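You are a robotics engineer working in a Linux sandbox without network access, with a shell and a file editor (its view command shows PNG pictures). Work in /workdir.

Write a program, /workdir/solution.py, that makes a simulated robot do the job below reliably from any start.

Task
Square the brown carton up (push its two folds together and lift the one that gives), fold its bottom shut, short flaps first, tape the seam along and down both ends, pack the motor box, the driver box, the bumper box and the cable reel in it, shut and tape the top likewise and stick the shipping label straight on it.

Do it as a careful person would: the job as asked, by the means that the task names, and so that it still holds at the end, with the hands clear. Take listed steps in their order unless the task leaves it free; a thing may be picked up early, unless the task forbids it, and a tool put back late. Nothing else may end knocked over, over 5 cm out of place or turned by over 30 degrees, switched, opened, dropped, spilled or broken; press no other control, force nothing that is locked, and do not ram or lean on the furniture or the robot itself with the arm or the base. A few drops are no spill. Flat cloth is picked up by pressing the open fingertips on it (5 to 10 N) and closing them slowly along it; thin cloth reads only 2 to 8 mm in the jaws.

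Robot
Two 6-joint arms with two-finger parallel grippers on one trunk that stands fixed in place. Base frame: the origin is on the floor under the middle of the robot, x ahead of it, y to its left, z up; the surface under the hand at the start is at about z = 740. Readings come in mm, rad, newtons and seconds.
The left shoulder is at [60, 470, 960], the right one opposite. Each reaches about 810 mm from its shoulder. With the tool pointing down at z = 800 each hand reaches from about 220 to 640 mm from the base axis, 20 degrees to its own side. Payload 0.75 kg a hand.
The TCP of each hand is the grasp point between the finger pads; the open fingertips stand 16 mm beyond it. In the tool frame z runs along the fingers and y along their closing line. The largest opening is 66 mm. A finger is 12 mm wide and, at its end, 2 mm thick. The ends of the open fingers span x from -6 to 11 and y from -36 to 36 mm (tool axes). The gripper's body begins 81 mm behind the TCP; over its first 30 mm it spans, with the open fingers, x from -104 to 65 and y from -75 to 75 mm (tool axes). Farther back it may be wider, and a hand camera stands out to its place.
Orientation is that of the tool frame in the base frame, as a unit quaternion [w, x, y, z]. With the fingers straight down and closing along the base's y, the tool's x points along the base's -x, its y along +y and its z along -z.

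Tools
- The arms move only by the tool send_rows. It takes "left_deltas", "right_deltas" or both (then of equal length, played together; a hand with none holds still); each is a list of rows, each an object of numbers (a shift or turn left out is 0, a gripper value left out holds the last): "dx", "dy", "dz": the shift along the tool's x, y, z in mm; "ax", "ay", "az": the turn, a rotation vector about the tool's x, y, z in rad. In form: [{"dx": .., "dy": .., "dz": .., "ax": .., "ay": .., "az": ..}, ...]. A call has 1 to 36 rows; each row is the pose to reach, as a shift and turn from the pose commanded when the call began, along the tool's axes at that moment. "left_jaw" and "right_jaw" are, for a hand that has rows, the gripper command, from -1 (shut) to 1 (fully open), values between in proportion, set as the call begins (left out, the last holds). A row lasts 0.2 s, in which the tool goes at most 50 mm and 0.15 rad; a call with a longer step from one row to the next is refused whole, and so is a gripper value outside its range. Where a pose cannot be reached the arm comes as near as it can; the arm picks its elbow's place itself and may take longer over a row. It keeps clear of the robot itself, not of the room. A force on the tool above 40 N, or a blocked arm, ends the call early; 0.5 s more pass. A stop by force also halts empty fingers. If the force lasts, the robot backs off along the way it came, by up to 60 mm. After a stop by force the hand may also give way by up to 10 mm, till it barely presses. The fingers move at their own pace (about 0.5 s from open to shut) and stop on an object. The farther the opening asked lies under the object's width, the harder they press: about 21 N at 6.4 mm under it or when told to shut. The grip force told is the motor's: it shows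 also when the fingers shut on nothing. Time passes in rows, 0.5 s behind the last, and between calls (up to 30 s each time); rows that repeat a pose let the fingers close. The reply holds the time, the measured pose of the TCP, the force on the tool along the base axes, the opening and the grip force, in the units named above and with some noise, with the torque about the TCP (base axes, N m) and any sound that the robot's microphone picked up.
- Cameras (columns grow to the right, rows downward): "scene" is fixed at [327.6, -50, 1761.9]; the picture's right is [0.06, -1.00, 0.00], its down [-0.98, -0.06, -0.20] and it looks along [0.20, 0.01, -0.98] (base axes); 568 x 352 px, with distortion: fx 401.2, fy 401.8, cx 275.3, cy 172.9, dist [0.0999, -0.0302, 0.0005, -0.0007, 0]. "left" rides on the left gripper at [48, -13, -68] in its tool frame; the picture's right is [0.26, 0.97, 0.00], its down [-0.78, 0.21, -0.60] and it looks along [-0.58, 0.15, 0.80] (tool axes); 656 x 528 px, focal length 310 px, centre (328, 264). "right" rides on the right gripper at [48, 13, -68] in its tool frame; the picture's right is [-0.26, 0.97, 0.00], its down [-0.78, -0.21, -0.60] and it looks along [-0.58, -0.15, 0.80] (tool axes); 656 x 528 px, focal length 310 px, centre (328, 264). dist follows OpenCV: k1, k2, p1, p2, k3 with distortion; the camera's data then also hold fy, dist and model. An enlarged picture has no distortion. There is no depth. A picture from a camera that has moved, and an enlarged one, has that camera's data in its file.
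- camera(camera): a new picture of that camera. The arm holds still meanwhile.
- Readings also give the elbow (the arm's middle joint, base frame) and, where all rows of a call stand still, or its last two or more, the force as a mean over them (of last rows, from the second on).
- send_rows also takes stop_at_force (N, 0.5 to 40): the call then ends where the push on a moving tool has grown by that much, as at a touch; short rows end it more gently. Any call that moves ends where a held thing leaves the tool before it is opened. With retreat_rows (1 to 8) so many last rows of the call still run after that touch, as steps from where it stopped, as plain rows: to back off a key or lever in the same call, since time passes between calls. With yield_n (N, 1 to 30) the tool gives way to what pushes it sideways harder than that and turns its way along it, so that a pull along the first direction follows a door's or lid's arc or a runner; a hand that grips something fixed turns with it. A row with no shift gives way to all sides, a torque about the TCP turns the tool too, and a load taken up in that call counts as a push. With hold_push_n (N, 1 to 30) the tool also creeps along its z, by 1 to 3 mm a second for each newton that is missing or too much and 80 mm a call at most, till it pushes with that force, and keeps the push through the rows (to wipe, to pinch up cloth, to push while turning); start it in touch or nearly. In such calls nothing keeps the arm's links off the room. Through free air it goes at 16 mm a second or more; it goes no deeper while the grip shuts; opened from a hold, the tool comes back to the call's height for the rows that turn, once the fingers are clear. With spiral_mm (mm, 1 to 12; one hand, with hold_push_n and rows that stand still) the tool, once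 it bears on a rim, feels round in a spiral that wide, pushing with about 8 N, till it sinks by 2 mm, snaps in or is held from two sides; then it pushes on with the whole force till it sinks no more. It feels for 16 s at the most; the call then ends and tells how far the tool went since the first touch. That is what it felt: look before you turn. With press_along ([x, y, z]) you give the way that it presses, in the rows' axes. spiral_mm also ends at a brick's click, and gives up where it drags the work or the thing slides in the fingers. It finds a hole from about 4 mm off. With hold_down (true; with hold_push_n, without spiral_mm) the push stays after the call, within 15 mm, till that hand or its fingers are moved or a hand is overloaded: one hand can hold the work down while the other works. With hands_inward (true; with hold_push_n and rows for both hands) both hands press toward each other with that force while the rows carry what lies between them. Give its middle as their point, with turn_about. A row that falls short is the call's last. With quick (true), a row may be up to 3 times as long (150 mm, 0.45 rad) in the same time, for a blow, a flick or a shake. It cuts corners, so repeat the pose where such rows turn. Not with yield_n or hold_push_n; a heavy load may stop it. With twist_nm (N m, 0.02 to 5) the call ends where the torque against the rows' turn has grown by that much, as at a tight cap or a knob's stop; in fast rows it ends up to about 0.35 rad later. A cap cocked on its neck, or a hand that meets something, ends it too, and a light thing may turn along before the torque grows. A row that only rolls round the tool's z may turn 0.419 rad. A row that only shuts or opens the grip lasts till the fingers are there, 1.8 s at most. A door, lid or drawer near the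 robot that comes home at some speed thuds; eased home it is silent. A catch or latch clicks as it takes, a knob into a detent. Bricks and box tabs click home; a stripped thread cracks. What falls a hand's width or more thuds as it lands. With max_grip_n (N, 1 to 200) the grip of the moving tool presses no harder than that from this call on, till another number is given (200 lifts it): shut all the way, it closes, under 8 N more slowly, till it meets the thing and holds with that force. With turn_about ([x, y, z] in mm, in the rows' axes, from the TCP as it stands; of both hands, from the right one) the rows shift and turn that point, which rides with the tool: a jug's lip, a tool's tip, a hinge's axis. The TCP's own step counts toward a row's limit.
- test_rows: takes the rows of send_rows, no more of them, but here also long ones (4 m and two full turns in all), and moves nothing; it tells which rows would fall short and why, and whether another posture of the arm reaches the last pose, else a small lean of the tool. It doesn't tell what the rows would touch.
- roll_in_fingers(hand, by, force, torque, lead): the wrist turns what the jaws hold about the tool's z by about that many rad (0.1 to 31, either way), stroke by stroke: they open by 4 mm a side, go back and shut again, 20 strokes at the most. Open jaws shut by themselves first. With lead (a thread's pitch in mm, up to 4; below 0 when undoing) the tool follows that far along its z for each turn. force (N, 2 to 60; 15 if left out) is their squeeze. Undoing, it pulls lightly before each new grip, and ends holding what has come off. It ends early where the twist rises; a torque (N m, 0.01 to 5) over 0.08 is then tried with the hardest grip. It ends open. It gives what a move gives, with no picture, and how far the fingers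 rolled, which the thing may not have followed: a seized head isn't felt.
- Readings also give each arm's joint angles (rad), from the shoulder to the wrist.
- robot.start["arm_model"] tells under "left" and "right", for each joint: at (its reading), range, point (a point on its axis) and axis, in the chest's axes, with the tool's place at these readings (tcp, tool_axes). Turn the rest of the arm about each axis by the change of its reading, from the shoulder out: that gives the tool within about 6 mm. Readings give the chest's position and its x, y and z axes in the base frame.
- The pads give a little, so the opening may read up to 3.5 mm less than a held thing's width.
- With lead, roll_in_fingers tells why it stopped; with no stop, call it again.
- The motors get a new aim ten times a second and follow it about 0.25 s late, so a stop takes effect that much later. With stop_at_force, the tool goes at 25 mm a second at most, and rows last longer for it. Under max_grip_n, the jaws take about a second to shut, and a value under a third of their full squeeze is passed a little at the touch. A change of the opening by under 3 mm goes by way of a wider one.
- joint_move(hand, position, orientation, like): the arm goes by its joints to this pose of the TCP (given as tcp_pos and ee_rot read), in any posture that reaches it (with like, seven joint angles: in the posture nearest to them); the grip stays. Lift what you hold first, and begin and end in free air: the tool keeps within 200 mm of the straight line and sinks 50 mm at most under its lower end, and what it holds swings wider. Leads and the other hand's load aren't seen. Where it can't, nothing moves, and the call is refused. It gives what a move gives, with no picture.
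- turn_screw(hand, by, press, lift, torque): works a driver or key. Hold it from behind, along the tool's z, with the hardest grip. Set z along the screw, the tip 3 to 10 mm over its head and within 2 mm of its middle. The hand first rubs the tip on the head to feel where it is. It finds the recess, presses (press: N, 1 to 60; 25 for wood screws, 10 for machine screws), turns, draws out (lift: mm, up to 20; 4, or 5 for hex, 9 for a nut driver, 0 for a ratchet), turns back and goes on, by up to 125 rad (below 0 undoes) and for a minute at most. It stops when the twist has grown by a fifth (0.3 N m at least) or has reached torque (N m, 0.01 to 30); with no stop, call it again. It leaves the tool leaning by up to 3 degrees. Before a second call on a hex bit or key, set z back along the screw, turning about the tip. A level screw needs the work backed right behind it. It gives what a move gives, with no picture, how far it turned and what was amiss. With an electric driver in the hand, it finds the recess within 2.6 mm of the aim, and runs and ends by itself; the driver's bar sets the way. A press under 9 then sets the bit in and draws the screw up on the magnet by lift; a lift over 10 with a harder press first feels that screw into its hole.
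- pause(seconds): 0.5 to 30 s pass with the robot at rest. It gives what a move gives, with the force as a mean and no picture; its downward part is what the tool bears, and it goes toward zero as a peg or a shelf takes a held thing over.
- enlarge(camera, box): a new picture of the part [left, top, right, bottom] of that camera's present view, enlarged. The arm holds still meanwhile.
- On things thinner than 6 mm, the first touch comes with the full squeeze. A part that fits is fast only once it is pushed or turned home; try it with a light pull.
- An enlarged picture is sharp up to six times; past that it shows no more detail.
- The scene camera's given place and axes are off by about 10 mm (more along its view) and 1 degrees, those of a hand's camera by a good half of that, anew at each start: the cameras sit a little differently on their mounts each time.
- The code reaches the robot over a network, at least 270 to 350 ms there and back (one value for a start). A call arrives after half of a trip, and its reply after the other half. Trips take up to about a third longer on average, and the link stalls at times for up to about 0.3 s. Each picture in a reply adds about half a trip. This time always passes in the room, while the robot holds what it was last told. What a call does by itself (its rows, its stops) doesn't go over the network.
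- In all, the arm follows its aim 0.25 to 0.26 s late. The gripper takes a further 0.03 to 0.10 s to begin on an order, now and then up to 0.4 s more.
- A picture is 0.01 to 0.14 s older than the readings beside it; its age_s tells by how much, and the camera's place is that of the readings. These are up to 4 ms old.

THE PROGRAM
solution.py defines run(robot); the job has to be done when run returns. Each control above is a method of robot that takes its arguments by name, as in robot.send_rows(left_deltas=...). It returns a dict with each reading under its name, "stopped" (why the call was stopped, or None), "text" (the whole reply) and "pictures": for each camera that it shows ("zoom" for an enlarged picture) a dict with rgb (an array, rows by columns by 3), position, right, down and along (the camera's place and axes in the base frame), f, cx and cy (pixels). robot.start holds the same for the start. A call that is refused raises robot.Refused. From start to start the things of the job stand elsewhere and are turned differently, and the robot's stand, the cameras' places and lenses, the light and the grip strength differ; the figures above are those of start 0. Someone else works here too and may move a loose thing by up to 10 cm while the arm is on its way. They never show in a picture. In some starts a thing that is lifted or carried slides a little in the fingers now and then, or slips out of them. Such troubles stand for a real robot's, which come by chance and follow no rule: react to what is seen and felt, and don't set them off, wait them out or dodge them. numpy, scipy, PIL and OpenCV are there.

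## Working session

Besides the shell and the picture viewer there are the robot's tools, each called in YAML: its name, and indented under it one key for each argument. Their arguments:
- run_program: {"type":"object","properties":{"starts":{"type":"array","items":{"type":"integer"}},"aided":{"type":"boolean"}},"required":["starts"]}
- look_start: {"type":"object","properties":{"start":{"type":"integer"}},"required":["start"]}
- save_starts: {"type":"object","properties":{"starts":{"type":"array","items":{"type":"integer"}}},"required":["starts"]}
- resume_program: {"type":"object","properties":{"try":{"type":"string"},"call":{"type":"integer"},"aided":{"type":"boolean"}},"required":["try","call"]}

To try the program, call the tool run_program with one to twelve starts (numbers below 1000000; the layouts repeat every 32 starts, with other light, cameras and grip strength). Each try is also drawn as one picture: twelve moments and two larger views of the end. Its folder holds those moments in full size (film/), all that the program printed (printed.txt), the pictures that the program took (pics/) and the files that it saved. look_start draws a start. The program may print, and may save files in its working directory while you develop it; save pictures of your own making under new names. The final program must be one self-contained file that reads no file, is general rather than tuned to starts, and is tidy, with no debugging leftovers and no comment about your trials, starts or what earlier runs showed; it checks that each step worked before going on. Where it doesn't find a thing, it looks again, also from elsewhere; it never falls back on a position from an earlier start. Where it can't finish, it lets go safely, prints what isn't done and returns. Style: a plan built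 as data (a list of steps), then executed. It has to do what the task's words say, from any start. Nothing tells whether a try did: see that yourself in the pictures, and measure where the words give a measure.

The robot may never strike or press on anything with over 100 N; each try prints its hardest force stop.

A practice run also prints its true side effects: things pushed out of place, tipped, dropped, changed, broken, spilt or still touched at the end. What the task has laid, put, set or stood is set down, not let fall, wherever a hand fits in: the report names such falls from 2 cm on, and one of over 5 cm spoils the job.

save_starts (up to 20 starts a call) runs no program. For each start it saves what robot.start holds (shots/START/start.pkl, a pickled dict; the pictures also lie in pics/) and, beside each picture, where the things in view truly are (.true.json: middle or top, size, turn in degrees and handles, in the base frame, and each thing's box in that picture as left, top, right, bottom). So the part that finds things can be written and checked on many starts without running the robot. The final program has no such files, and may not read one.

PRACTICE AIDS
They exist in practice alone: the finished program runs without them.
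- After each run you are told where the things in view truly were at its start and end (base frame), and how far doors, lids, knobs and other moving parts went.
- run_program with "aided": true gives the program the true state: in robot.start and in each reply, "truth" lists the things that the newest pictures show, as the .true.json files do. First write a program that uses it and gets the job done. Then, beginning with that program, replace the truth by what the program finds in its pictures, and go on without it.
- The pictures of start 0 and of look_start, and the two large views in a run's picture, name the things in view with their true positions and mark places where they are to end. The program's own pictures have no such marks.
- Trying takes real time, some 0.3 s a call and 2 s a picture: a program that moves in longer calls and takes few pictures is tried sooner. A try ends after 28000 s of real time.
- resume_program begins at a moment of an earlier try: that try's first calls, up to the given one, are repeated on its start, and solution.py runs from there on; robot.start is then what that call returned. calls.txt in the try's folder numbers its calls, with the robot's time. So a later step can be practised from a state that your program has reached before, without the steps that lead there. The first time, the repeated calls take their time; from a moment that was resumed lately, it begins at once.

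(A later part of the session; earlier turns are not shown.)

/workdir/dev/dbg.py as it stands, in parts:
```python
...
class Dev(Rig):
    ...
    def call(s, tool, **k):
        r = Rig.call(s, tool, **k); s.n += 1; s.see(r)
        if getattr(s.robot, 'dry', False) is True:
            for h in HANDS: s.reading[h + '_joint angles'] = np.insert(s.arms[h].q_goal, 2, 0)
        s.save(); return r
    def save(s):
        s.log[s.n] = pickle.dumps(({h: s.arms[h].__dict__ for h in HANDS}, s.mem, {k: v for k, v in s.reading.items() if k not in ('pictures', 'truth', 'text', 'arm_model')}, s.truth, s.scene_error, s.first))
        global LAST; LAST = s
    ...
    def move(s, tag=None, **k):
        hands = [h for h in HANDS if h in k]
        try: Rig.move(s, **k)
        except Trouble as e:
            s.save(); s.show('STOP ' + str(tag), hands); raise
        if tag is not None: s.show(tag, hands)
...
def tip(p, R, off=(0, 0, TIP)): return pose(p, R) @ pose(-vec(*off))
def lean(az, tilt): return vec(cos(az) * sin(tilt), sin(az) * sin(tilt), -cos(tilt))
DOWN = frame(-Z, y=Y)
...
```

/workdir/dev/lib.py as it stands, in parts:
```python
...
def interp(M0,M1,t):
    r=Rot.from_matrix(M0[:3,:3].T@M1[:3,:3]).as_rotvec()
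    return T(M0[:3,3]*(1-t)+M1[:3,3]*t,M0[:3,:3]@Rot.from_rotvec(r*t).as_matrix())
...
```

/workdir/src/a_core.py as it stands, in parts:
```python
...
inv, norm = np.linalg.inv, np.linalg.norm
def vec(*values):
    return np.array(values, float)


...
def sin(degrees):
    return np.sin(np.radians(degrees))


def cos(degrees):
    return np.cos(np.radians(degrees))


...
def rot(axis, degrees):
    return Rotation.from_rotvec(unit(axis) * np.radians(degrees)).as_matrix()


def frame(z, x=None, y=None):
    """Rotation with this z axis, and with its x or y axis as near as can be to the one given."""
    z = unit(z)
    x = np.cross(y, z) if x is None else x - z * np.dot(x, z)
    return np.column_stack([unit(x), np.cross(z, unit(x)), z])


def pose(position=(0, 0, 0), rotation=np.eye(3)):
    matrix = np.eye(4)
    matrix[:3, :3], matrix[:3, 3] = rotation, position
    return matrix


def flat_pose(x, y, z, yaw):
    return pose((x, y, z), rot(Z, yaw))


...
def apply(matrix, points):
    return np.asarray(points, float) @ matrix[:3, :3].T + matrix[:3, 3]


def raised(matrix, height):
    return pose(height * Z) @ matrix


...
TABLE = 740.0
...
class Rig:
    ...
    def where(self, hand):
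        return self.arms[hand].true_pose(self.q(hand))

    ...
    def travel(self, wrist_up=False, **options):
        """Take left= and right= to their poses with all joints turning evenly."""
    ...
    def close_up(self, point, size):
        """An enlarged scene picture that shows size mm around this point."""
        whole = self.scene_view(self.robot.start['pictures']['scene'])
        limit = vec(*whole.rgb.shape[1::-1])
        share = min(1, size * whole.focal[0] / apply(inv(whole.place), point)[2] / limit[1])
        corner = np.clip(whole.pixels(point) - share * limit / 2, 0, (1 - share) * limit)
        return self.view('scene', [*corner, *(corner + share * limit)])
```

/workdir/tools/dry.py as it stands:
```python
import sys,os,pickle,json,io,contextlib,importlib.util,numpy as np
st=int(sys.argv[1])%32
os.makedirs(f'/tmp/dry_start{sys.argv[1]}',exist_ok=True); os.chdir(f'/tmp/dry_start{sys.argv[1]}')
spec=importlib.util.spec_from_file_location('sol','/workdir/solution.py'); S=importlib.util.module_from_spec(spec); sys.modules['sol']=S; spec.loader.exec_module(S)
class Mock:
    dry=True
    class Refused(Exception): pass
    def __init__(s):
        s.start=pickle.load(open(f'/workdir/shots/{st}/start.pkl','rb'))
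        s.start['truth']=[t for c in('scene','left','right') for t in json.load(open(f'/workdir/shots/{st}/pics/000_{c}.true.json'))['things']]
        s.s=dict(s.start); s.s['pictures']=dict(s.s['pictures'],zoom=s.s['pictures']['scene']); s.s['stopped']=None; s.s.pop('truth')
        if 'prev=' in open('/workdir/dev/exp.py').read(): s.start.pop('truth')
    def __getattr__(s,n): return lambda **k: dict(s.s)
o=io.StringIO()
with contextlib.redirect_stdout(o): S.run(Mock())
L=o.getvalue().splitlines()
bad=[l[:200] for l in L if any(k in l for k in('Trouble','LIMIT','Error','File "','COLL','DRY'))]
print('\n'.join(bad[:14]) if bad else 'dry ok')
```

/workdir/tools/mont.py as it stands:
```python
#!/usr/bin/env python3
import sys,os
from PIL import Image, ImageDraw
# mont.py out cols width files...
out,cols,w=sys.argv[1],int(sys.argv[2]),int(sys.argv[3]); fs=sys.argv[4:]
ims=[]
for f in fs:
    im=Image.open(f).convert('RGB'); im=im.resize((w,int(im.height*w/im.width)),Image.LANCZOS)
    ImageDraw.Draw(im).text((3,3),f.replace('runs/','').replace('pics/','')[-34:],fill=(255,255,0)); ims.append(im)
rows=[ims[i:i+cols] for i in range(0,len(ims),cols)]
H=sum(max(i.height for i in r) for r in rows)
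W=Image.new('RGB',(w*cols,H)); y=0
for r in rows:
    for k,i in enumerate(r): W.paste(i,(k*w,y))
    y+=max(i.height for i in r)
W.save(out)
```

```bash
cd /workdir && cat dev/dbg.py && cat tools/mk.sh tools/last.sh && ls dev tools runs | head -100
```

```text
# ================= development helpers
import os, pickle, time, re
np.set_printoptions(precision=1, suppress=True, linewidth=200)
START = int(re.search(r'start(\d+)', os.getcwd()).group(1)) if 'start' in os.getcwd() else 0
VAR = START // 32
KNOWN = {0: ([-21.5,-4.5,4.5,70,-12,0],[-.5,3.6,1],[2,.5,2,-6.3,-41,0],[-7.6,.3,1]),
         9: ([-2,-2.3,3,9.4,39.7,0],[8.7,.5,0],[-3,-.6,.9,11.4,18.5,0],[4.2,-.5,.3]),
         10: ([-19,1,2,44,7,0],[2,1.7,2],[7,10,0,-29,10,0],[0,1.4,6])}
class Dev(Rig):
    def __init__(s, robot, prev=None, known=True):
        s.n = 0; s.log = {}; s.truth = {}; s.fresh = {}; s.mem = {}; s.t0 = time.time(); s.quiet = False
        Rig.__init__(s, robot)
        if prev:
            d = pickle.load(open(f'/workdir/runs/{prev[0]}/state.pkl', 'rb'))
            s.n = prev[1]; s.log = {k: v for k, v in d.items() if k <= prev[1]}
            arms, s.mem, s.reading, s.truth, s.scene_error, s.first = pickle.loads(d[prev[1]])
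            for h in HANDS: s.arms[h].__dict__.update(arms[h])
            robot.start.setdefault('pictures', {}); robot.start['pictures']['scene'] = dict(s.first, rgb=np.zeros((352, 568, 3), np.uint8))
        else:
            s.first = {k: v for k, v in robot.start['pictures']['scene'].items() if k != 'rgb'}
            f = f'/workdir/dev/cal/{START % 32}.pkl'
            k = pickle.load(open(f, 'rb')) if os.path.exists(f) else KNOWN.get(START % 32)
            if known and k:
                for h, a, b in (('left', k[0], k[1]), ('right', k[2], k[3])):
                    s.arms[h].q_error = vec(*a) / 1000; s.arms[h].base_error = vec(*b); s.adopt(h)
        s.see(robot.start)
        if not prev:
            for h in HANDS: s.jump(h, raised(s.where(h), 15))
    def see(s, r):
        if r.get('truth'): s.fresh = {t['name']: t for t in r['truth']}; s.truth.update(s.fresh)
    def call(s, tool, **k):
        r = Rig.call(s, tool, **k); s.n += 1; s.see(r)
        if getattr(s.robot, 'dry', False) is True:
            for h in HANDS: s.reading[h + '_joint angles'] = np.insert(s.arms[h].q_goal, 2, 0)
        s.save(); return r
    def save(s):
        s.log[s.n] = pickle.dumps(({h: s.arms[h].__dict__ for h in HANDS}, s.mem, {k: v for k, v in s.reading.items() if k not in ('pictures', 'truth', 'text', 'arm_model')}, s.truth, s.scene_error, s.first))
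        global LAST; LAST = s
    def show(s, tag='', hands=HANDS):
        o = f"[{s.n} t={s.reading['time']:.0f}] {tag}"
        for h in hands:
            m = s.where(h); g = s.arms[h].goal
            o += f" |{h[0]} p{np.round(m[:3,3]).astype(int)} e{m[:3,3]-g[:3,3]} F{np.round(s.reading[h+'_ft_force']).astype(int)} w{s.width(h)}"
        print(re.sub(r'\[ +', '[', re.sub(' +', ' ', o)))
    def move(s, tag=None, **k):
        hands = [h for h in HANDS if h in k]
        try: Rig.move(s, **k)
        except Trouble as e:
            s.save(); s.show('STOP ' + str(tag), hands); raise
        if tag is not None: s.show(tag, hands)
    def hlook(s, h, p, size=200):
        v = View(dict(rgb=None, f=310, cx=328, cy=264), s.where(h) @ s.arms[h].mount)
        u = v.pixels(p); hh = size / 2 * 310 / apply(inv(v.place), p)[2]; ww = hh * 656 / 528
        return s.view(h, [max(0, u[0] - ww), max(0, u[1] - hh), min(656, u[0] + ww), min(528, u[1] + hh)])
    def carton(s, pos=False):
        o = '   '
        for n, t in sorted(s.fresh.items()):
            if not n.startswith('brown'): continue
            k = ''.join(w[0] for w in n[13:].replace(' flap', '').replace('bottom', 'B').replace('top', 'T').split())
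            o += f" {k}:" + (f"{t['now']:.0f}" if 'now' in t else f"y{t.get('yaw')}t{t.get('tilt')}")
            if pos or 'now' not in t: o += str([int(x) for x in t.get('centre', t.get('top'))]).replace(' ', '')
        print(o)
    def peek(s, p=(430, -150, 800), size=450, pos=False):
        s.close_up(vec(*p), size); s.carton(pos)
_solve = Arm.solve
def solve(self, target, near, wrist_up=None):
    q = _solve(self, target, near, wrist_up)
    if wrist_up is not None: return q
    if (q < Q_MIN + .02).any() or (q > Q_MAX - .02).any() or np.abs(q - near).max() > .6: print('LIMIT/JUMP', self.name, target[:3, 3], np.round(q, 2).tolist(), np.round(near, 2).tolist())
    return q
Arm.solve = solve
def tip(p, R, off=(0, 0, TIP)): return pose(p, R) @ pose(-vec(*off))
def lean(az, tilt): return vec(cos(az) * sin(tilt), sin(az) * sin(tilt), -cos(tilt))
DOWN = frame(-Z, y=Y)
def run(robot):
    try: main(robot)
    except Exception:
        import traceback; print('\n'.join(l[:170] for l in traceback.format_exc().splitlines() if l.strip()[:1] not in '^~')[-600:])
    try: pickle.dump(LAST.log, open('state.pkl', 'wb'))
    except Exception as e: print(e)
    print(' ' * 3000)
def guninfo(b, tag=''):
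    g = b.fresh.get('red tape gun')
    if not g: return print('   no gun')
    I = inv(b.where('right') @ inv(b.mem['grip']))
    print('   gun', tag, 'centre', apply(I, g['centre']) + (36.5, 9.5, 0), 'handle', apply(I, g['handles'][0]) + (130, 26.4, 0), 'yaw', g['yaw'], 'tilt', g['tilt'], [n for n in b.fresh if 'tape' in n and 'gun' not in n])
def regrip(b):
    g = b.fresh['red tape gun']; I = inv(b.where('right')); c, h = apply(I, g['centre']), apply(I, g['handles'][0])
    x = unit((c - h) * (1, 0, 1)); y = Y * np.sign(b.mem['grip'][1, 1]); R = np.column_stack([x, y, np.cross(x, y)])
    b.mem['grip'] = inv(pose((c + h) / 2, R) @ pose((83.2, 18, 0))); print('   grip', b.mem['grip'][:3, 3], b.mem['grip'][:3, 2] * 100)
    return b.mem['grip']
def aim(b, h, eye, target, x=-Z):
    m = b.arms[h].mount; v = unit(m[:3, 2] - 0.3 * m[:3, 1]); R = frame(vec(*target) - eye, x=x) @ frame(v, x=X).T
    return pose(eye - R @ m[:3, 3], R)
#!/bin/bash
# mk.sh START : solution.py = src + dev helpers + stdin, then dry run
cd /workdir; cat src/[a-y]_*.py dev/dbg.py > solution.py; tee dev/exp.py >> solution.py; for s in "$@"; do python3 tools/dry.py $s; done
#!/bin/bash
# last.sh cols width [sed range] : logs of the newest run (all its starts, or S=start) and a montage of its pictures
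cd /workdir; N=$(ls runs | tail -1 | cut -c1-3); date +%T; F=""; rm -f v/a.png
for R in runs/${N}_start${S:-*}; do echo $R; grep -v '^ *$' $R/printed.txt | cut -c1-${W:-260}; F="$F $(ls $R/pics/*.png | grep -v '/000_' | sed -n "${3:-1,99p}")"; done
[ -n "${F// /}" ] && tools/mont.py v/a.png ${1:-4} ${2:-400} $F
dev:
dbg.py
exp.py
fithid.py
fitservo.py
lib.py

runs:
003_start0
004_start0
005_start0
006_start0
006_start13
006_start4
007_start0
008_start26
009_start0
009_start32
009_start64
010_start0
010_start32
010_start64
011_start0
011_start32
011_start64
012_start10
012_start9
013_start10
014_start10
015_start10
015_start42
016_start10
017_start10
018_start10
019_start10
020_start10
021_start10
022_start10
023_start10
024_start10
025_start10
026_start10
027_start10
028_start10

tools:
dry.py
last.sh
mk.sh
mont.py
```

```bash
cd /workdir && cat dev/exp.py && cat tools/dry.py && ls runs/022_start10 runs/025_start10 && cat runs/022_start10/printed.txt | grep -v '^ *$' | cut -c1-220; ls runs/022_start10/*.py
```

```text
def main(robot):
    b=Dev(robot,prev=('027_start10',36))
    grip=b.mem['grip']; ROLLER=vec(105,-61,0)
    def gun(x,z,a=0): return pose((x,-230,z),rot(Y,a)@np.column_stack([-Z,X,-Y]))@pose(-ROLLER)@grip
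    for x0,a,dx,f in ((430,37,-60,12),(560,-45,-90,6),(480,0,50,20)):
        b.move(right=gun(x0,800,a)); b.move(right=gun(x0,765,a),speed=30); b.move(right=gun(x0,765,a),push=dict(right=-f*Z),rest=12,tag='press'); b.view('left')
        b.move(right=gun(x0+dx,765,a),speed=30,push=dict(right=-f*Z),tag='drag'); b.move(right=gun(x0+dx,800,a),speed=30); b.view('left'); guninfo(b)
    print([k for k in b.reading if not k.startswith(('left','right'))])
import sys,os,pickle,json,io,contextlib,importlib.util,numpy as np
st=int(sys.argv[1])%32
os.makedirs(f'/tmp/dry_start{sys.argv[1]}',exist_ok=True); os.chdir(f'/tmp/dry_start{sys.argv[1]}')
spec=importlib.util.spec_from_file_location('sol','/workdir/solution.py'); S=importlib.util.module_from_spec(spec); sys.modules['sol']=S; spec.loader.exec_module(S)
class Mock:
    dry=True
    class Refused(Exception): pass
    def __init__(s):
        s.start=pickle.load(open(f'/workdir/shots/{st}/start.pkl','rb'))
        s.start['truth']=[t for c in('scene','left','right') for t in json.load(open(f'/workdir/shots/{st}/pics/000_{c}.true.json'))['things']]
        s.s=dict(s.start); s.s['pictures']=dict(s.s['pictures'],zoom=s.s['pictures']['scene']); s.s['stopped']=None; s.s.pop('truth')
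        if 'prev=' in open('/workdir/dev/exp.py').read(): s.start.pop('truth')
    def __getattr__(s,n): return lambda **k: dict(s.s)
o=io.StringIO()
with contextlib.redirect_stdout(o): S.run(Mock())
L=o.getvalue().splitlines()
bad=[l[:200] for l in L if any(k in l for k in('Trouble','LIMIT','Error','File "','COLL','DRY'))]
print('\n'.join(bad[:14]) if bad else 'dry ok')
runs/022_start10:
calls.txt
film
film.png
pics
printed.txt
solution.py
state.pkl

runs/025_start10:
calls.txt
film
film.png
pics
printed.txt
solution.py
state.pkl
[5 t=11] table |l p[324 -123 749] e[0.4 1.2 -3.2] F[-2 9 5] w0.0 |r p[408 -410 755] e[-0.6 -0.3 2.9] F[-10 -3 18] w0.0
[-134.7    1.3   -3.2] [ -58.6 -275.3    2.9]
[-133.5   -3.8   10.6] [ -58.  -275.2    4.1]
[-117.3   -2.4    3.3]
[8 t=15] pin |l p[343 -125 753] e[0.2 -0.8 -0.2] F[-2 6 5] w0.0
[-115.8   -0.9    0.6]
[9 t=17] touch |l p[343 -126 753] e[-0.3 -1.4 -0.1] F[-2 7 12] w0.0 |r p[409 -390 757] e[0.3 0.5 2.6] F[2 -4 -4] w0.0
[-116.3   -1.4    0.7] [ -57.6 -254.4    5.5]
[10 t=20] arc20 |r p[409 -383 798] e[0.4 -1.8 0.3] F[4 -5 -6] w0.0
    :y-92.0t0[476,-124,742] bB:0 bT:0 bw:161 fB:-0 fT:0 i:y-92.0tNone[434,-123,819] lB:0 lw:19 rB:0
[12 t=24] arc45 |r p[409 -352 853] e[0.7 -1.5 2.4] F[4 -5 -2] w0.0
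    :y-92.0t1[476,-124,743] bB:0 bT:0 bw:136 fB:1 i:y-92.0tNone[432,-123,819] lB:0 lw:44 rB:1 rT:-0 rw:44
[14 t=27] arc70 |r p[409 -302 886] e[0.7 -2.1 0.4] F[-2 -3 -4] w0.0
    :y-92.0t1[476,-124,742] bB:1 bT:0 bw:112 fB:0 i:y-92.0tNone[433,-123,819] lB:0 lw:68 rB:0 rT:-0 rw:68
[16 t=30] arc90 |r p[411 -255 894] e[2.5 -3.5 -0.8] F[-5 -4 0] w0.0
    :y-92.0t0[476,-124,742] bB:1 bT:0 bw:92 fB:-0 i:y-92.0tNone[434,-123,818] lB:0 lw:88 rB:0 rT:-0 rw:88
[18 t=33] arc70 |r p[408 -300 886] e[-0.6 -0.9 0.6] F[2 1 2] w0.0
    :y-92.0t0[476,-124,742] bB:1 bT:0 bw:111 fB:-0 i:y-92.0tNone[434,-123,818] lB:0 lw:69 rB:0 rT:-0 rw:69
[20 t=37] arc45 |r p[408 -349 852] e[-0.3 0.9 1.2] F[1 0 1] w0.0
    :y-92.0t0[476,-124,742] bB:1 bT:0 bw:135 fB:-0 i:y-92.0tNone[434,-123,818] lB:0 lw:45 rB:0 rT:-0 rw:45
[22 t=40] arc20 |r p[407 -381 797] e[-1.5 0.5 -1.3] F[-5 0 3] w0.0
    :y-92.0t0[476,-124,742] bB:1 bT:0 bw:148 fB:-0 i:y-92.0tNone[434,-123,818] lB:0 lw:32 rB:0 rT:-0
runs/022_start10/solution.py
```

View /workdir/start0/pics/000_scene.png

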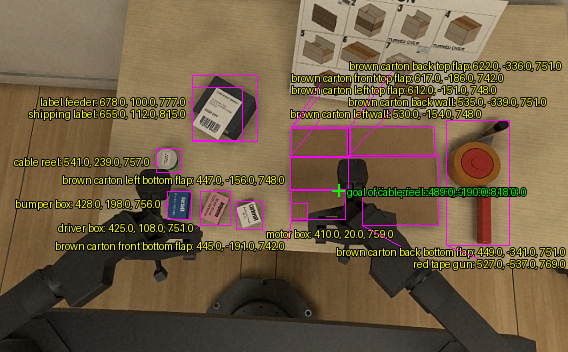

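```bash
cd /workdir && for r in 022 024 025 026 027; do echo "== $r"; sed -n '/^def main/,$p' runs/${r}_start10/solution.py; done; python3 -c "
import json
for t in json.load(open('shots/10/pics/000_scene.true.json'))['things']:
    print({k:v for k,v in t.items() if k!='box'})
"
```

```text
== 022
def main(robot):
    b=Dev(robot)
    RL=frame(lean(-25,43),x=rot(Z,-25)@Y); RR=frame(lean(70,42),x=rot(Z,70)@Y)
    C=flat_pose(470,-125,TABLE,0)
    off=vec(4,-1*np.sign(RL[2,1]),16); offR=vec(0,0,16)
    L=lambda x,z: C@tip((x,0,z),RL,off); R=lambda y,z: C@tip((-58,y,z),RR,offR)
    tl=lambda: apply(inv(C)@b.where('left'),off); tr=lambda: apply(inv(C)@b.where('right'),offR)
    b.travel(left=L(-140,100),right=R(-280,100),left_jaw=-1,right_jaw=-1)
    b.move(left=L(-135,20),right=R(-275,20))
    b.move(left=L(-135,0),right=R(-275,0),speed=25,push=dict(left=-4*Z,right=-2*Z),tag='table'); z0=tl()[2]; zr=tr()[2]; print(tl(),tr())
    b.move(left=L(-135,z0+7),right=R(-275,zr+1),speed=25); print(tl(),tr())
    b.move(left=L(-116,z0+7),speed=20); print(tl())
    b.move(left=L(-116,z0+4),speed=4,push=dict(left=-6*Z),tag='pin'); print(tl())
    b.move(left=L(-116,z0+4),right=R(-255,zr),speed=20,push=dict(left=-14*Z,right=3*Y),tag='touch'); print(tl(),tr())
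    def arc(a): return R(-110-143*cos(a)-6*sin(a),max(zr,143*sin(a)-3*cos(a)))
    a0=2
    for a1,f in((20,3),(45,2),(70,1),(90,0),(70,0),(45,0),(20,0)):
        b.move(right=[arc(a) for a in np.linspace(a0,a1,6)[1:]],speed=40,push=dict(right=f*Y),tag=f'arc{a1}'); a0=a1
        b.peek()
== 024
def main(robot):
    b=Dev(robot,prev=('022_start10',17))
    RR=frame(lean(70,42),x=rot(Z,70)@Y)
    C=flat_pose(470,-125,TABLE,0)
    R=lambda y,z: C@tip((-55,y,z),RR)
    def arc(a): return R(-110-140*cos(a)-5*sin(a),4+140*sin(a)-4*cos(a))
    a0=90
    for a1,n in((120,[5]),(45,[]),(120,[15]),(50,[]),(120,[30,30]),(55,[]),(55,[30])):
        b.move(right=[arc(a) for a in np.linspace(a0,a1,10)[1:]],speed=90); a0=a1
        for t in n: b.call('pause',seconds=t)
        if a1<90: b.peek()
== 025
def main(robot):
    b=Dev(robot)
    b.travel(right=pose((300,-250,1000),frame(-Z,x=Y)))
    b.close_up(vec(504,-513,770),300); print(b.truth.get('red tape gun'))
    G=flat_pose(504,-513,769,5)@pose((31,9,0)); print(G[:3,3])
    for eye,t,s in (((-30,-40,200),(60,-35,0),150),((0,-150,140),(80,-45,0),120),((0,70,170),(90,-45,0),110)):
        t=apply(G,t); M=aim(b,'right',apply(G,eye),t)
        b.travel(right=M); b.hlook('right',t,s); print(M[:3,3])
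== 026
def main(robot):
    b=Dev(robot)
    G=flat_pose(504,-513,769,5)@pose((36.5,9.5,0))
    grip=pose((-78,-26,-2),frame(lean(0,25),y=Y)); b.mem['grip']=grip
    RL=frame(lean(-55,35),y=rot(Z,-55)@Y)
    b.travel(right=backed(G@grip,90),left=tip((440,-60,800),RL),left_jaw=-1); b.view('right')
    b.move(right=G@grip,speed=60,tag='at'); b.jaws(right=0,rest=4,tag='shut'); b.view('right'); guninfo(b)
    b.arms['right'].load=(3.0,apply(inv(grip),(0,-5,0)))
    b.move(right=raised(G@grip,60),left=tip((440,-60,750),RL),push=dict(left=-10*Z),speed=40,rest=5,tag='lift'); b.view('right'); guninfo(b)
    print((b.q('right')-b.arms['right'].q_goal)*1000)
    ROLLER=vec(105,-61,0)
    def gun(x,z,a=0): return pose((x,-250,z),rot(Y,a)@np.column_stack([-Z,X,-Y]))@pose(-ROLLER)@grip
    b.move(right=raised(G@grip,200)); b.travel(right=gun(570,820),tag='up'); b.view('right'); guninfo(b); b.view('left')
    b.move(right=gun(570,765),speed=30,tag='down'); b.move(right=gun(570,765),push=dict(right=-5*Z),rest=3,tag='press'); print(b.reading['text'][-300:])
    for x in (540,480,420):
        b.move(right=gun(x,765),speed=30,push=dict(right=-5*Z),tag=f'x{x}'); b.view('right'); guninfo(b); print((b.q('right')-b.arms['right'].q_goal)*1000)
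    b.hlook('left',vec(490,-250,770),200)
== 027
def main(robot):
    b=Dev(robot,prev=('026_start10',22))
    b.fresh=b.truth; grip=regrip(b)
    ROLLER=vec(105,-61,0)
    def gun(x,z,a=0): return pose((x,-230,z),rot(Y,a)@np.column_stack([-Z,X,-Y]))@pose(-ROLLER)@grip
    RL=frame(lean(-80,50),x=rot(Z,-80)@Y); off=vec(0,-34*np.sign(RL[2,1]),16)
    b.move(right=raised(b.arms['right'].goal,50),left=raised(b.arms['left'].goal,80))
    b.travel(left=tip((480,-100,800),RL,off),right=gun(570,800),left_jaw=1)
    b.move(right=gun(570,765),left=tip((480,-100,750),RL,off),speed=30,push=dict(left=-12*Z),tag='down'); b.hlook('left',vec(560,-230,770),120)
    b.move(right=gun(570,765),push=dict(right=-10*Z),rest=8,tag='press'); b.hlook('left',vec(560,-230,770),120)
    for x in (540,480,420):
        b.move(right=gun(x,765),speed=30,push=dict(right=-8*Z),tag=f'x{x}'); b.view('left'); guninfo(b); print((b.q('right')-b.arms['right'].q_goal)*1000)
    b.move(right=gun(420,800),speed=30,tag='up'); b.view('left')
{'name': 'brown carton', 'centre': [470.0, -125.0, 742.0], 'size': [220.0, 96.0, 4.0], 'yaw': -90.0, 'tilt': 0, 'foot_top_z': [740.0, 743.0]}
{'name': 'motor box', 'centre': [311.0, 81.0, 759.0], 'size': [52.0, 48.0, 38.0], 'yaw': -171.0, 'tilt': 0, 'foot_top_z': [740.0, 778.0]}
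{'name': 'brown carton inside', 'top': [428.0, -125.0, 818.0], 'size': [208.0, 138.0], 'yaw': -90.0}
{'name': 'driver box', 'centre': [320.0, 238.0, 751.0], 'size': [72.0, 48.0, 22.0], 'yaw': 98.0, 'tilt': 0, 'foot_top_z': [740.0, 762.0]}
{'name': 'bumper box', 'centre': [414.0, 36.0, 756.0], 'size': [66.0, 46.0, 32.0], 'yaw': -30.0, 'tilt': 0, 'foot_top_z': [740.0, 772.0]}
{'name': 'cable reel', 'centre': [467.0, 207.0, 757.0], 'size': [54.0, 54.0, 34.0], 'yaw': -19.0, 'tilt': 0, 'foot_top_z': [740.0, 774.0]}
{'name': 'shipping label', 'centre': [600.0, 100.0, 815.0], 'size': [76.0, 114.0, 0.0], 'yaw': -90.0, 'tilt': 0, 'foot_top_z': [814.0, 816.0]}
{'name': 'brown carton left bottom flap', 'centre': [388.0, -90.0, 748.0], 'handles': [[358.0, -114.0, 749.0]], 'moves': 'turns', 'axis': [0.0, -1.0, 0.03], 'pivot': [426.0, -90.0, 748.0], 'now': 0.0, 'shut_open': [90.0, 0.0]}
{'name': 'brown carton front bottom flap', 'centre': [384.0, -125.0, 742.0], 'handles': [[354.0, -89.0, 742.0]], 'moves': 'turns', 'axis': [0.0, 1.0, 0.0], 'pivot': [422.0, -125.0, 742.0], 'now': 0.0, 'shut_open': [90.0, 0.0]}
{'name': 'brown carton back bottom flap', 'centre': [384.0, -275.0, 751.0], 'handles': [[354.0, -310.0, 751.0]], 'moves': 'turns', 'axis': [0.0, -1.0, 0.0], 'pivot': [422.0, -275.0, 751.0], 'now': 0.0, 'shut_open': [90.0, 0.0]}
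{'name': 'brown carton left wall', 'centre': [470.0, -90.0, 748.0], 'moves': 'turns', 'axis': [-1.0, 0.0, 0.0], 'pivot': [470.0, -165.0, 749.0], 'now': 2.0, 'shut_open': [90.0, 0.0]}
{'name': 'brown carton back wall', 'centre': [470.0, -275.0, 751.0], 'moves': 'turns', 'axis': [-1.0, 0.0, 0.0], 'pivot': [470.0, -385.0, 749.0], 'now': 178.0, 'shut_open': [90.0, 0.0]}
{'name': 'label feeder', 'centre': [626.0, 100.0, 777.0], 'size': [120.0, 118.0, 75.0], 'yaw': -90.0, 'tilt': 0, 'foot_top_z': [740.0, 815.0]}
{'name': 'brown carton left top flap', 'centre': [552.0, -90.0, 748.0], 'handles': [[582.0, -90.0, 748.0]], 'moves': 'turns', 'axis': [0.0, 1.0, -0.03], 'pivot': [514.0, -90.0, 748.0], 'now': 0.0, 'shut_open': [90.0, 0.0]}
{'name': 'brown carton front top flap', 'centre': [556.0, -125.0, 742.0], 'handles': [[586.0, -125.0, 742.0]], 'moves': 'turns', 'axis': [0.0, -1.0, 0.0], 'pivot': [518.0, -125.0, 742.0], 'now': 0.0, 'shut_open': [90.0, 0.0]}
{'name': 'brown carton back top flap', 'centre': [556.0, -275.0, 751.0], 'handles': [[586.0, -275.0, 751.0]], 'moves': 'turns', 'axis': [0.0, 1.0, 0.0], 'pivot': [518.0, -275.0, 751.0], 'now': 0.0, 'shut_open': [90.0, 0.0]}
```

View /workdir/runs/022_start10/film.png

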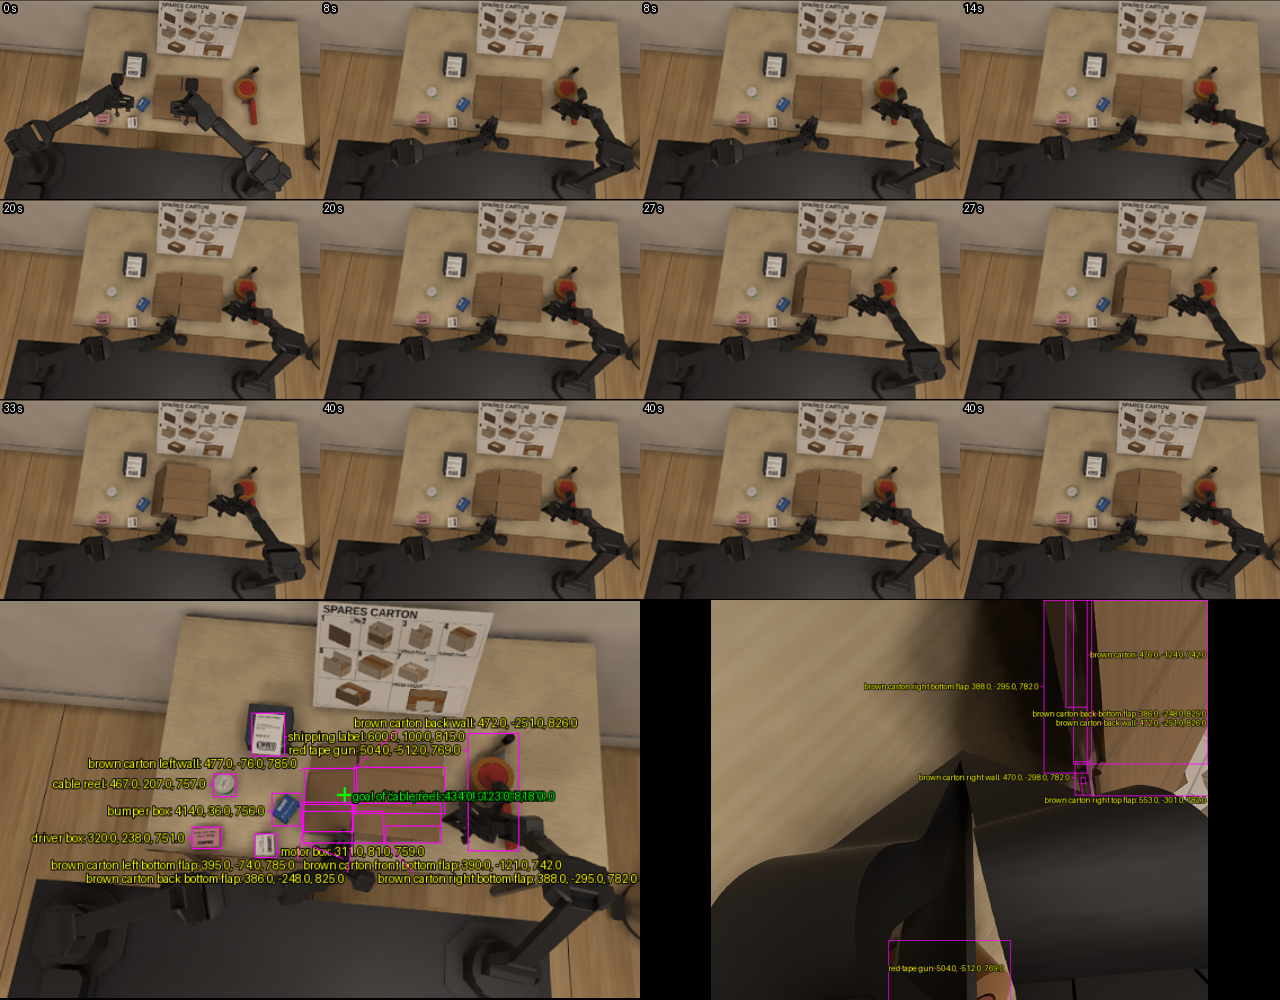

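```bash
cd /workdir && ls -t v/*.png | head -40; ls runs/00[3-6]*/pics | head -60
```

```text
v/a.png
v/b.png
v/all1.png
v/all0.png
runs/003_start0/pics:
000_left.json
000_left.png
000_right.json
000_right.png
000_scene.json
000_scene.png
003_right.json
003_right.png
006_scene.json
006_scene.png
007_zoom.json
007_zoom.png
008_zoom.json
008_zoom.png
009_zoom.json
009_zoom.png
010_zoom.json
010_zoom.png
011_zoom.json
011_zoom.png
012_zoom.json
012_zoom.png
013_zoom.json
013_zoom.png
014_zoom.json
014_zoom.png
015_zoom.json
015_zoom.png
016_zoom.json
016_zoom.png

runs/004_start0/pics:
000_left.json
000_left.png
000_right.json
000_right.png
000_scene.json
000_scene.png
005_zoom.json
005_zoom.png
008_zoom.json
008_zoom.png
012_zoom.json
012_zoom.png
016_zoom.json
016_zoom.png
019_scene.json
019_scene.png
020_zoom.json
020_zoom.png
022_zoom.json
022_zoom.png
026_zoom.json
026_zoom.png
027_zoom.json
027_zoom.png
030_zoom.json
030_zoom.png
```

```bash
cd /workdir && tools/mont.py v/a.png 5 300 runs/003_start0/pics/0{07,08,09,10,11,12,13,14,15,16}_zoom.png
```

```text
(no output)
```

View /workdir/v/a.png

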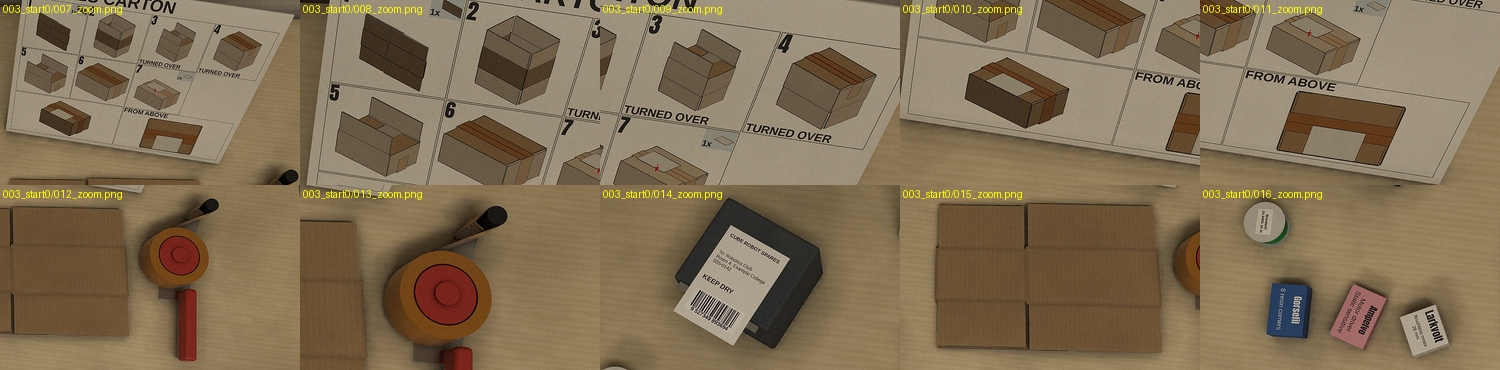

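```bash
cd /workdir && cat >> dev/dbg.py <<'EOF'
SIDES = ('left', 'back', 'right', 'front')
def true_carton(b):
    """K pose (x to left wall, y to back wall, z to top), wall angle, flap angles"""
    T = b.fresh; n = 'brown carton '
    th = [T[n + k + ' wall']['now'] if k != 'back' else 180 - T[n + k + ' wall']['now'] for k in SIDES[:3] if n + k + ' wall' in T]
    if not th: return b.mem.get('K', pose((450, -150, 864))), 90, {}
    th = th[0]; u = vec(-cos(th), sin(th), 0); m = vec(sin(th), cos(th), 0)
    mid = dict(left=110 * X + 2 * m, right=-110 * X - 2 * m, back=75 * u + 2 * Y, front=-75 * u - 2 * Y)
    A, B, fl = [], [], {}
    for k in SIDES:
        for e, s in (('bottom', -1), ('top', 1)):
            t = T.get(f'{n}{k} {e} flap')
            if t: A.append(mid[k] + s * Z * (44 if k in ('left', 'right') else 48)); B.append(t['pivot']); fl[k[0] + e[0].upper()] = t['now']
        t = T.get(f'{n}{k} wall' if k != 'front' else n[:-1])
        if t: A.append(mid[k]); B.append(t['centre'])
    A, B = np.array(A), np.array(B); R = Rotation.align_vectors(B - B.mean(0), A - A.mean(0))[0].as_matrix()
    return pose(B.mean(0) - R @ A.mean(0), R), th, fl
def look(b, p=(450, -150, 850), size=480):
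    b.close_up(vec(*p), size); K, th, fl = true_carton(b)
    if getattr(b.robot, 'dry', False) is True: return b.mem.get('K', K)
    print('   K', np.round(K[:3, 3], 1).tolist(), 'x', np.round(K[:3, 0], 2).tolist(), 'z', np.round(K[:3, 2], 2).tolist(), 'th', th, ' '.join(f'{k}{v:.0f}' for k, v in fl.items() if abs(v) > 1.5), [n for n in b.fresh if 'tape' in n and 'gun' not in n] or '')
    b.mem['K'] = K; b.save()
    return K
EOF
tools/mk.sh 10 <<'EOF'
def main(robot):
    b=Dev(robot)
    C0=flat_pose(470,-125,TABLE,0); C=flat_pose(465,-165,TABLE,0)
    A=lambda C,z: C@tip((0,80,z),DOWN); B=lambda C,z: C@tip((0,-180,z),DOWN)
    b.travel(left=A(C0,60),right=B(C0,60),left_jaw=-1,right_jaw=-1)
    P=dict(left=-4*Z,right=-4*Z)
    b.move(left=A(C0,12),right=B(C0,16),speed=60); b.move(left=A(C0,8),right=B(C0,11),speed=10,push=P,tag='press')
    b.move(left=A(C,8),right=B(C,11),speed=40,push=P,tag='drag'); b.move(left=A(C,70),right=B(C,70),speed=60)
    K=look(b); t=b.truth['brown carton']; print(t['centre'],t['yaw'])
    if robot.start.get('time',0)==0 and not hasattr(robot,'s'): C=flat_pose(*t['centre'][:2],TABLE,t['yaw']+90)
    RL=frame(lean(-25,43),x=rot(Z,-25)@Y); RR=frame(lean(90,25),x=-X)
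    off=vec(4,-1*np.sign(RL[2,1]),16); offR=vec(0,-33,16)
    L=lambda x,z: C@tip((x,0,z),RL,off); R=lambda y,z: C@tip((-25,y,z),RR,offR)
    tl=lambda: apply(inv(C)@b.where('left'),off); tr=lambda: apply(inv(C)@b.where('right'),offR)
    b.travel(left=L(-140,70),right=R(-278,70),left_jaw=-1,right_jaw=1)
    b.move(left=L(-135,15),right=R(-272,15))
    b.move(left=L(-135,0),right=R(-272,0),speed=25,push=dict(left=-4*Z,right=-2*Z),tag='table'); z0=tl()[2]; zr=tr()[2]; print(tl(),tr())
    b.move(left=L(-135,z0+6.5),right=R(-272,zr+1),speed=25); print(tl(),tr())
    b.move(left=L(-117,z0+6.5),speed=20); print(tl())
    b.move(left=L(-117,z0+4),speed=4,push=dict(left=-6*Z),tag='pin'); print(tl())
    b.move(left=L(-117,z0+4),right=R(-256,zr),speed=20,push=dict(left=-14*Z,right=3*Y),tag='touch'); print(tl(),tr())
    def arc(a):
        if a<65: return R(-107-150*cos(a),max(zr,150*sin(a)-6+zr))
        d=np.interp(a,(85,115),(14,29)); r=150-(d-4-4*cos(a))/sin(a)
        return R(-110-r*cos(a)-4*sin(a),zr+8+150*sin(a)-d)
    a0=2
    for a1,f in((25,3*Y),(90,3*Y),(116,2*Y-3*Z)):
        b.move(right=[arc(a) for a in np.linspace(a0,a1,8)[1:]],speed=50,push=dict(right=f),tag=f'arc{a1}'); a0=a1
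        look(b)
    b.move(left=[L(-122,z0+9),L(-160,40)],speed=40); look(b)
    b.move(right=[arc(a) for a in np.linspace(116,137,6)[1:]],speed=50,push=dict(right=-4*Z),tag='over'); look(b); b.call('pause',seconds=10)
    b.move(right=[arc(a) for a in np.linspace(137,95,8)[1:]]+[raised(arc(80),30)],speed=60,tag='back'); look(b)
EOF
```

```text
  File "/workdir/solution.py", line 470, in main
  File "/workdir/solution.py", line 297, in travel
  File "/workdir/solution.py", line 415, in solve
  File "/workdir/solution.py", line 167, in solve
    raise Trouble(f'the {self.name} arm cannot reach {np.round(target[:3, 3])}')
sol.Trouble: the left arm cannot reach [470. -45. 816.]
```

```bash
cd /workdir && sed -i 's/A=lambda C,z: C@tip((0,80,z),DOWN); B=lambda C,z: C@tip((0,-180,z),DOWN)/A=lambda C,z: C@tip((0,80,z),frame(lean(-54,35),y=rot(Z,-54)@Y)); B=lambda C,z: C@tip((0,-180,z),DOWN)/' dev/exp.py && cp dev/exp.py /tmp/e.py && tools/mk.sh 10 < /tmp/e.py
```

```text
LIMIT/JUMP left [ 316.6 -164.3  794.9] [1.37, 1.21, 0.6, -0.77, 0.95, -0.34] [1.37, 1.15, 0.62, -0.75, 0.98, -0.37]
LIMIT/JUMP left [ 319.1 -164.3  767.4] [1.36, 1.27, 0.56, -0.78, 0.92, -0.32] [1.37, 1.21, 0.6, -0.77, 0.95, -0.34]
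LIMIT/JUMP left [ 319.1 -164.3  762.4] [1.36, 1.28, 0.56, -0.78, 0.92, -0.32] [1.36, 1.27, 0.56, -0.78, 0.92, -0.32]
LIMIT/JUMP left [ 319.1 -164.3  757.4] [1.36, 1.3, 0.55, -0.78, 0.92, -0.32] [1.36, 1.28, 0.56, -0.78, 0.92, -0.32]
LIMIT/JUMP left [ 319.1 -164.3  752.4] [1.36, 1.31, 0.54, -0.79, 0.91, -0.31] [1.36, 1.3, 0.55, -0.78, 0.92, -0.32]
LIMIT/JUMP left [ 319.1 -164.3  755.6] [1.36, 1.3, 0.54, -0.78, 0.92, -0.31] [1.36, 1.31, 0.54, -0.79, 0.91, -0.31]
LIMIT/JUMP left [ 319.1 -164.3  758.9] [1.36, 1.29, 0.55, -0.78, 0.92, -0.32] [1.36, 1.3, 0.54, -0.78, 0.92, -0.31]
LIMIT/JUMP left [ 322.7 -164.3  758.9] [1.36, 1.3, 0.53, -0.78, 0.92, -0.33] [1.36, 1.29, 0.55, -0.78, 0.92, -0.32]
LIMIT/JUMP left [ 326.3 -164.3  758.9] [1.35, 1.31, 0.52, -0.77, 0.92, -0.34] [1.36, 1.3, 0.53, -0.78, 0.92, -0.33]
LIMIT/JUMP left [ 329.9 -164.3  758.9] [1.35, 1.32, 0.5, -0.76, 0.92, -0.35] [1.35, 1.31, 0.52, -0.77, 0.92, -0.34]
LIMIT/JUMP left [ 333.5 -164.3  758.9] [1.34, 1.33, 0.48, -0.76, 0.93, -0.37] [1.35, 1.32, 0.5, -0.76, 0.92, -0.35]
LIMIT/JUMP left [ 337.1 -164.3  758.9] [1.33, 1.34, 0.46, -0.75, 0.93, -0.38] [1.34, 1.33, 0.48, -0.76, 0.93, -0.37]
LIMIT/JUMP left [ 337.1 -164.3  758.3] [1.33, 1.34, 0.46, -0.75, 0.93, -0.38] [1.33, 1.34, 0.46, -0.75, 0.93, -0.38]
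LIMIT/JUMP left [ 337.1 -164.3  757.6] [1.33, 1.34, 0.46, -0.75, 0.93, -0.38] [1.33, 1.34, 0.46, -0.75, 0.93, -0.38]
```

```bash
cd /workdir && cat > tools/layouts.py <<'EOF'
import json,numpy as np,cv2
def things(s):
    T={}
    for c in('scene','left','right'):
        for t in json.load(open(f'/workdir/shots/{s}/pics/000_{c}.true.json'))['things']: T[t['name']]=t
    return T
if __name__=='__main__':
    k=.2; W,H=int(1150*k),int(720*k); out=np.full((H*6,W*6,3),255,np.uint8)
    for s in range(32):
        T=things(s); im=np.full((H,W,3),235,np.uint8)
        def P(p): return np.int32(np.stack([(450-p[...,1])*k,(880-p[...,0])*k],-1))
        def rect(c,sz,yaw,col,off=(0,0)):
            a=np.radians(yaw);R=np.array([[np.cos(a),-np.sin(a)],[np.sin(a),np.cos(a)]])
            p=(np.array([[1,1],[1,-1],[-1,-1],[-1,1]])*np.array(sz[:2])/2+off)@R.T+c[:2]; cv2.fillPoly(im,[P(p)],col)
        for n,t in T.items():
            if n=='brown carton': rect(t['centre'],(370,248),t['yaw'],(60,110,160),(75,0))
            elif n.startswith('brown'): pass
            elif 'gun' in n: rect(t['centre'],(108,108),t['yaw'],(0,0,220),(36,9)); rect(t['centre'],(300,22),t['yaw'],(0,0,220),(0,-17))
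            elif 'size' in t and 'centre' in t: rect(t['centre'],t['size'],t['yaw'],(200,80,0) if max(t['size'])<80 else (90,90,90))
        cv2.line(im,tuple(P(np.array([160,0]))),tuple(P(np.array([880,0]))),(0,160,0)); cv2.line(im,tuple(P(np.array([400,450]))),tuple(P(np.array([400,-700]))),(0,160,0))
        cv2.putText(im,str(s),(2,14),0,.5,(0,0,0)); cv2.rectangle(im,(0,0),(W-1,H-1),(0,0,0))
        out[s//6*H:s//6*H+H,s%6*W:s%6*W+W]=im
    cv2.imwrite('/workdir/v/a.png',out); print(list(T))
EOF
python3 tools/layouts.py
```

```text
['brown carton', 'motor box', 'brown carton inside', 'driver box', 'bumper box', 'cable reel', 'shipping label', 'brown carton front bottom flap', 'brown carton left bottom flap', 'brown carton back bottom flap', 'brown carton left wall', 'brown carton back wall', 'brown carton left top flap', 'brown carton front top flap', 'brown carton back top flap', 'label feeder']
```

View /workdir/v/a.png

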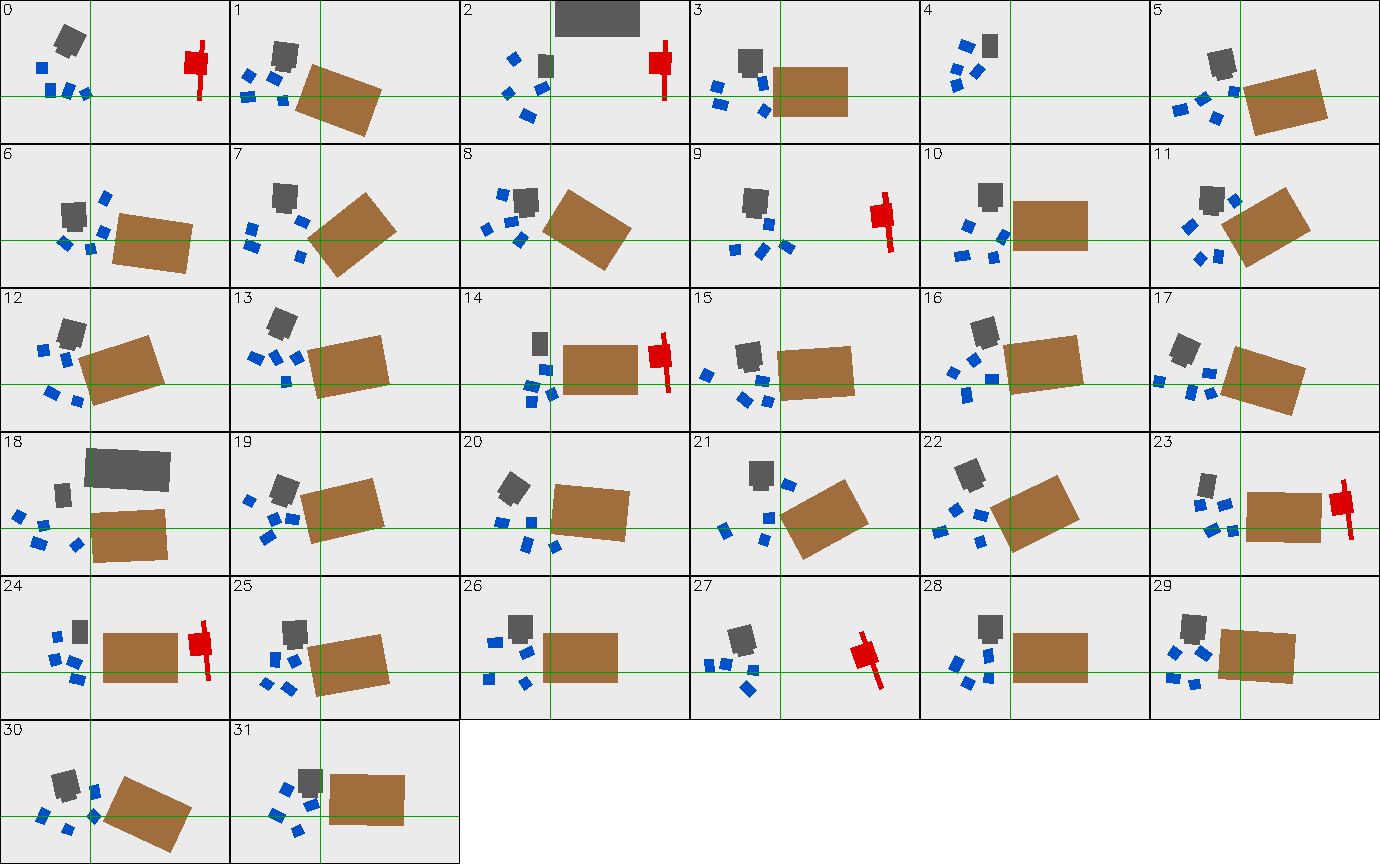

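```bash
cd /workdir && sed -e 's/C=flat_pose(465,-165,TABLE,0)/C=flat_pose(445,-165,TABLE,0)/; s/tip((x,0,z),RL,off)/tip((x,55,z),RL,off)/; s/z0+6.5/z0+6/g' dev/exp.py > /tmp/e.py && tools/mk.sh 10 < /tmp/e.py
```

```text
dry ok
```

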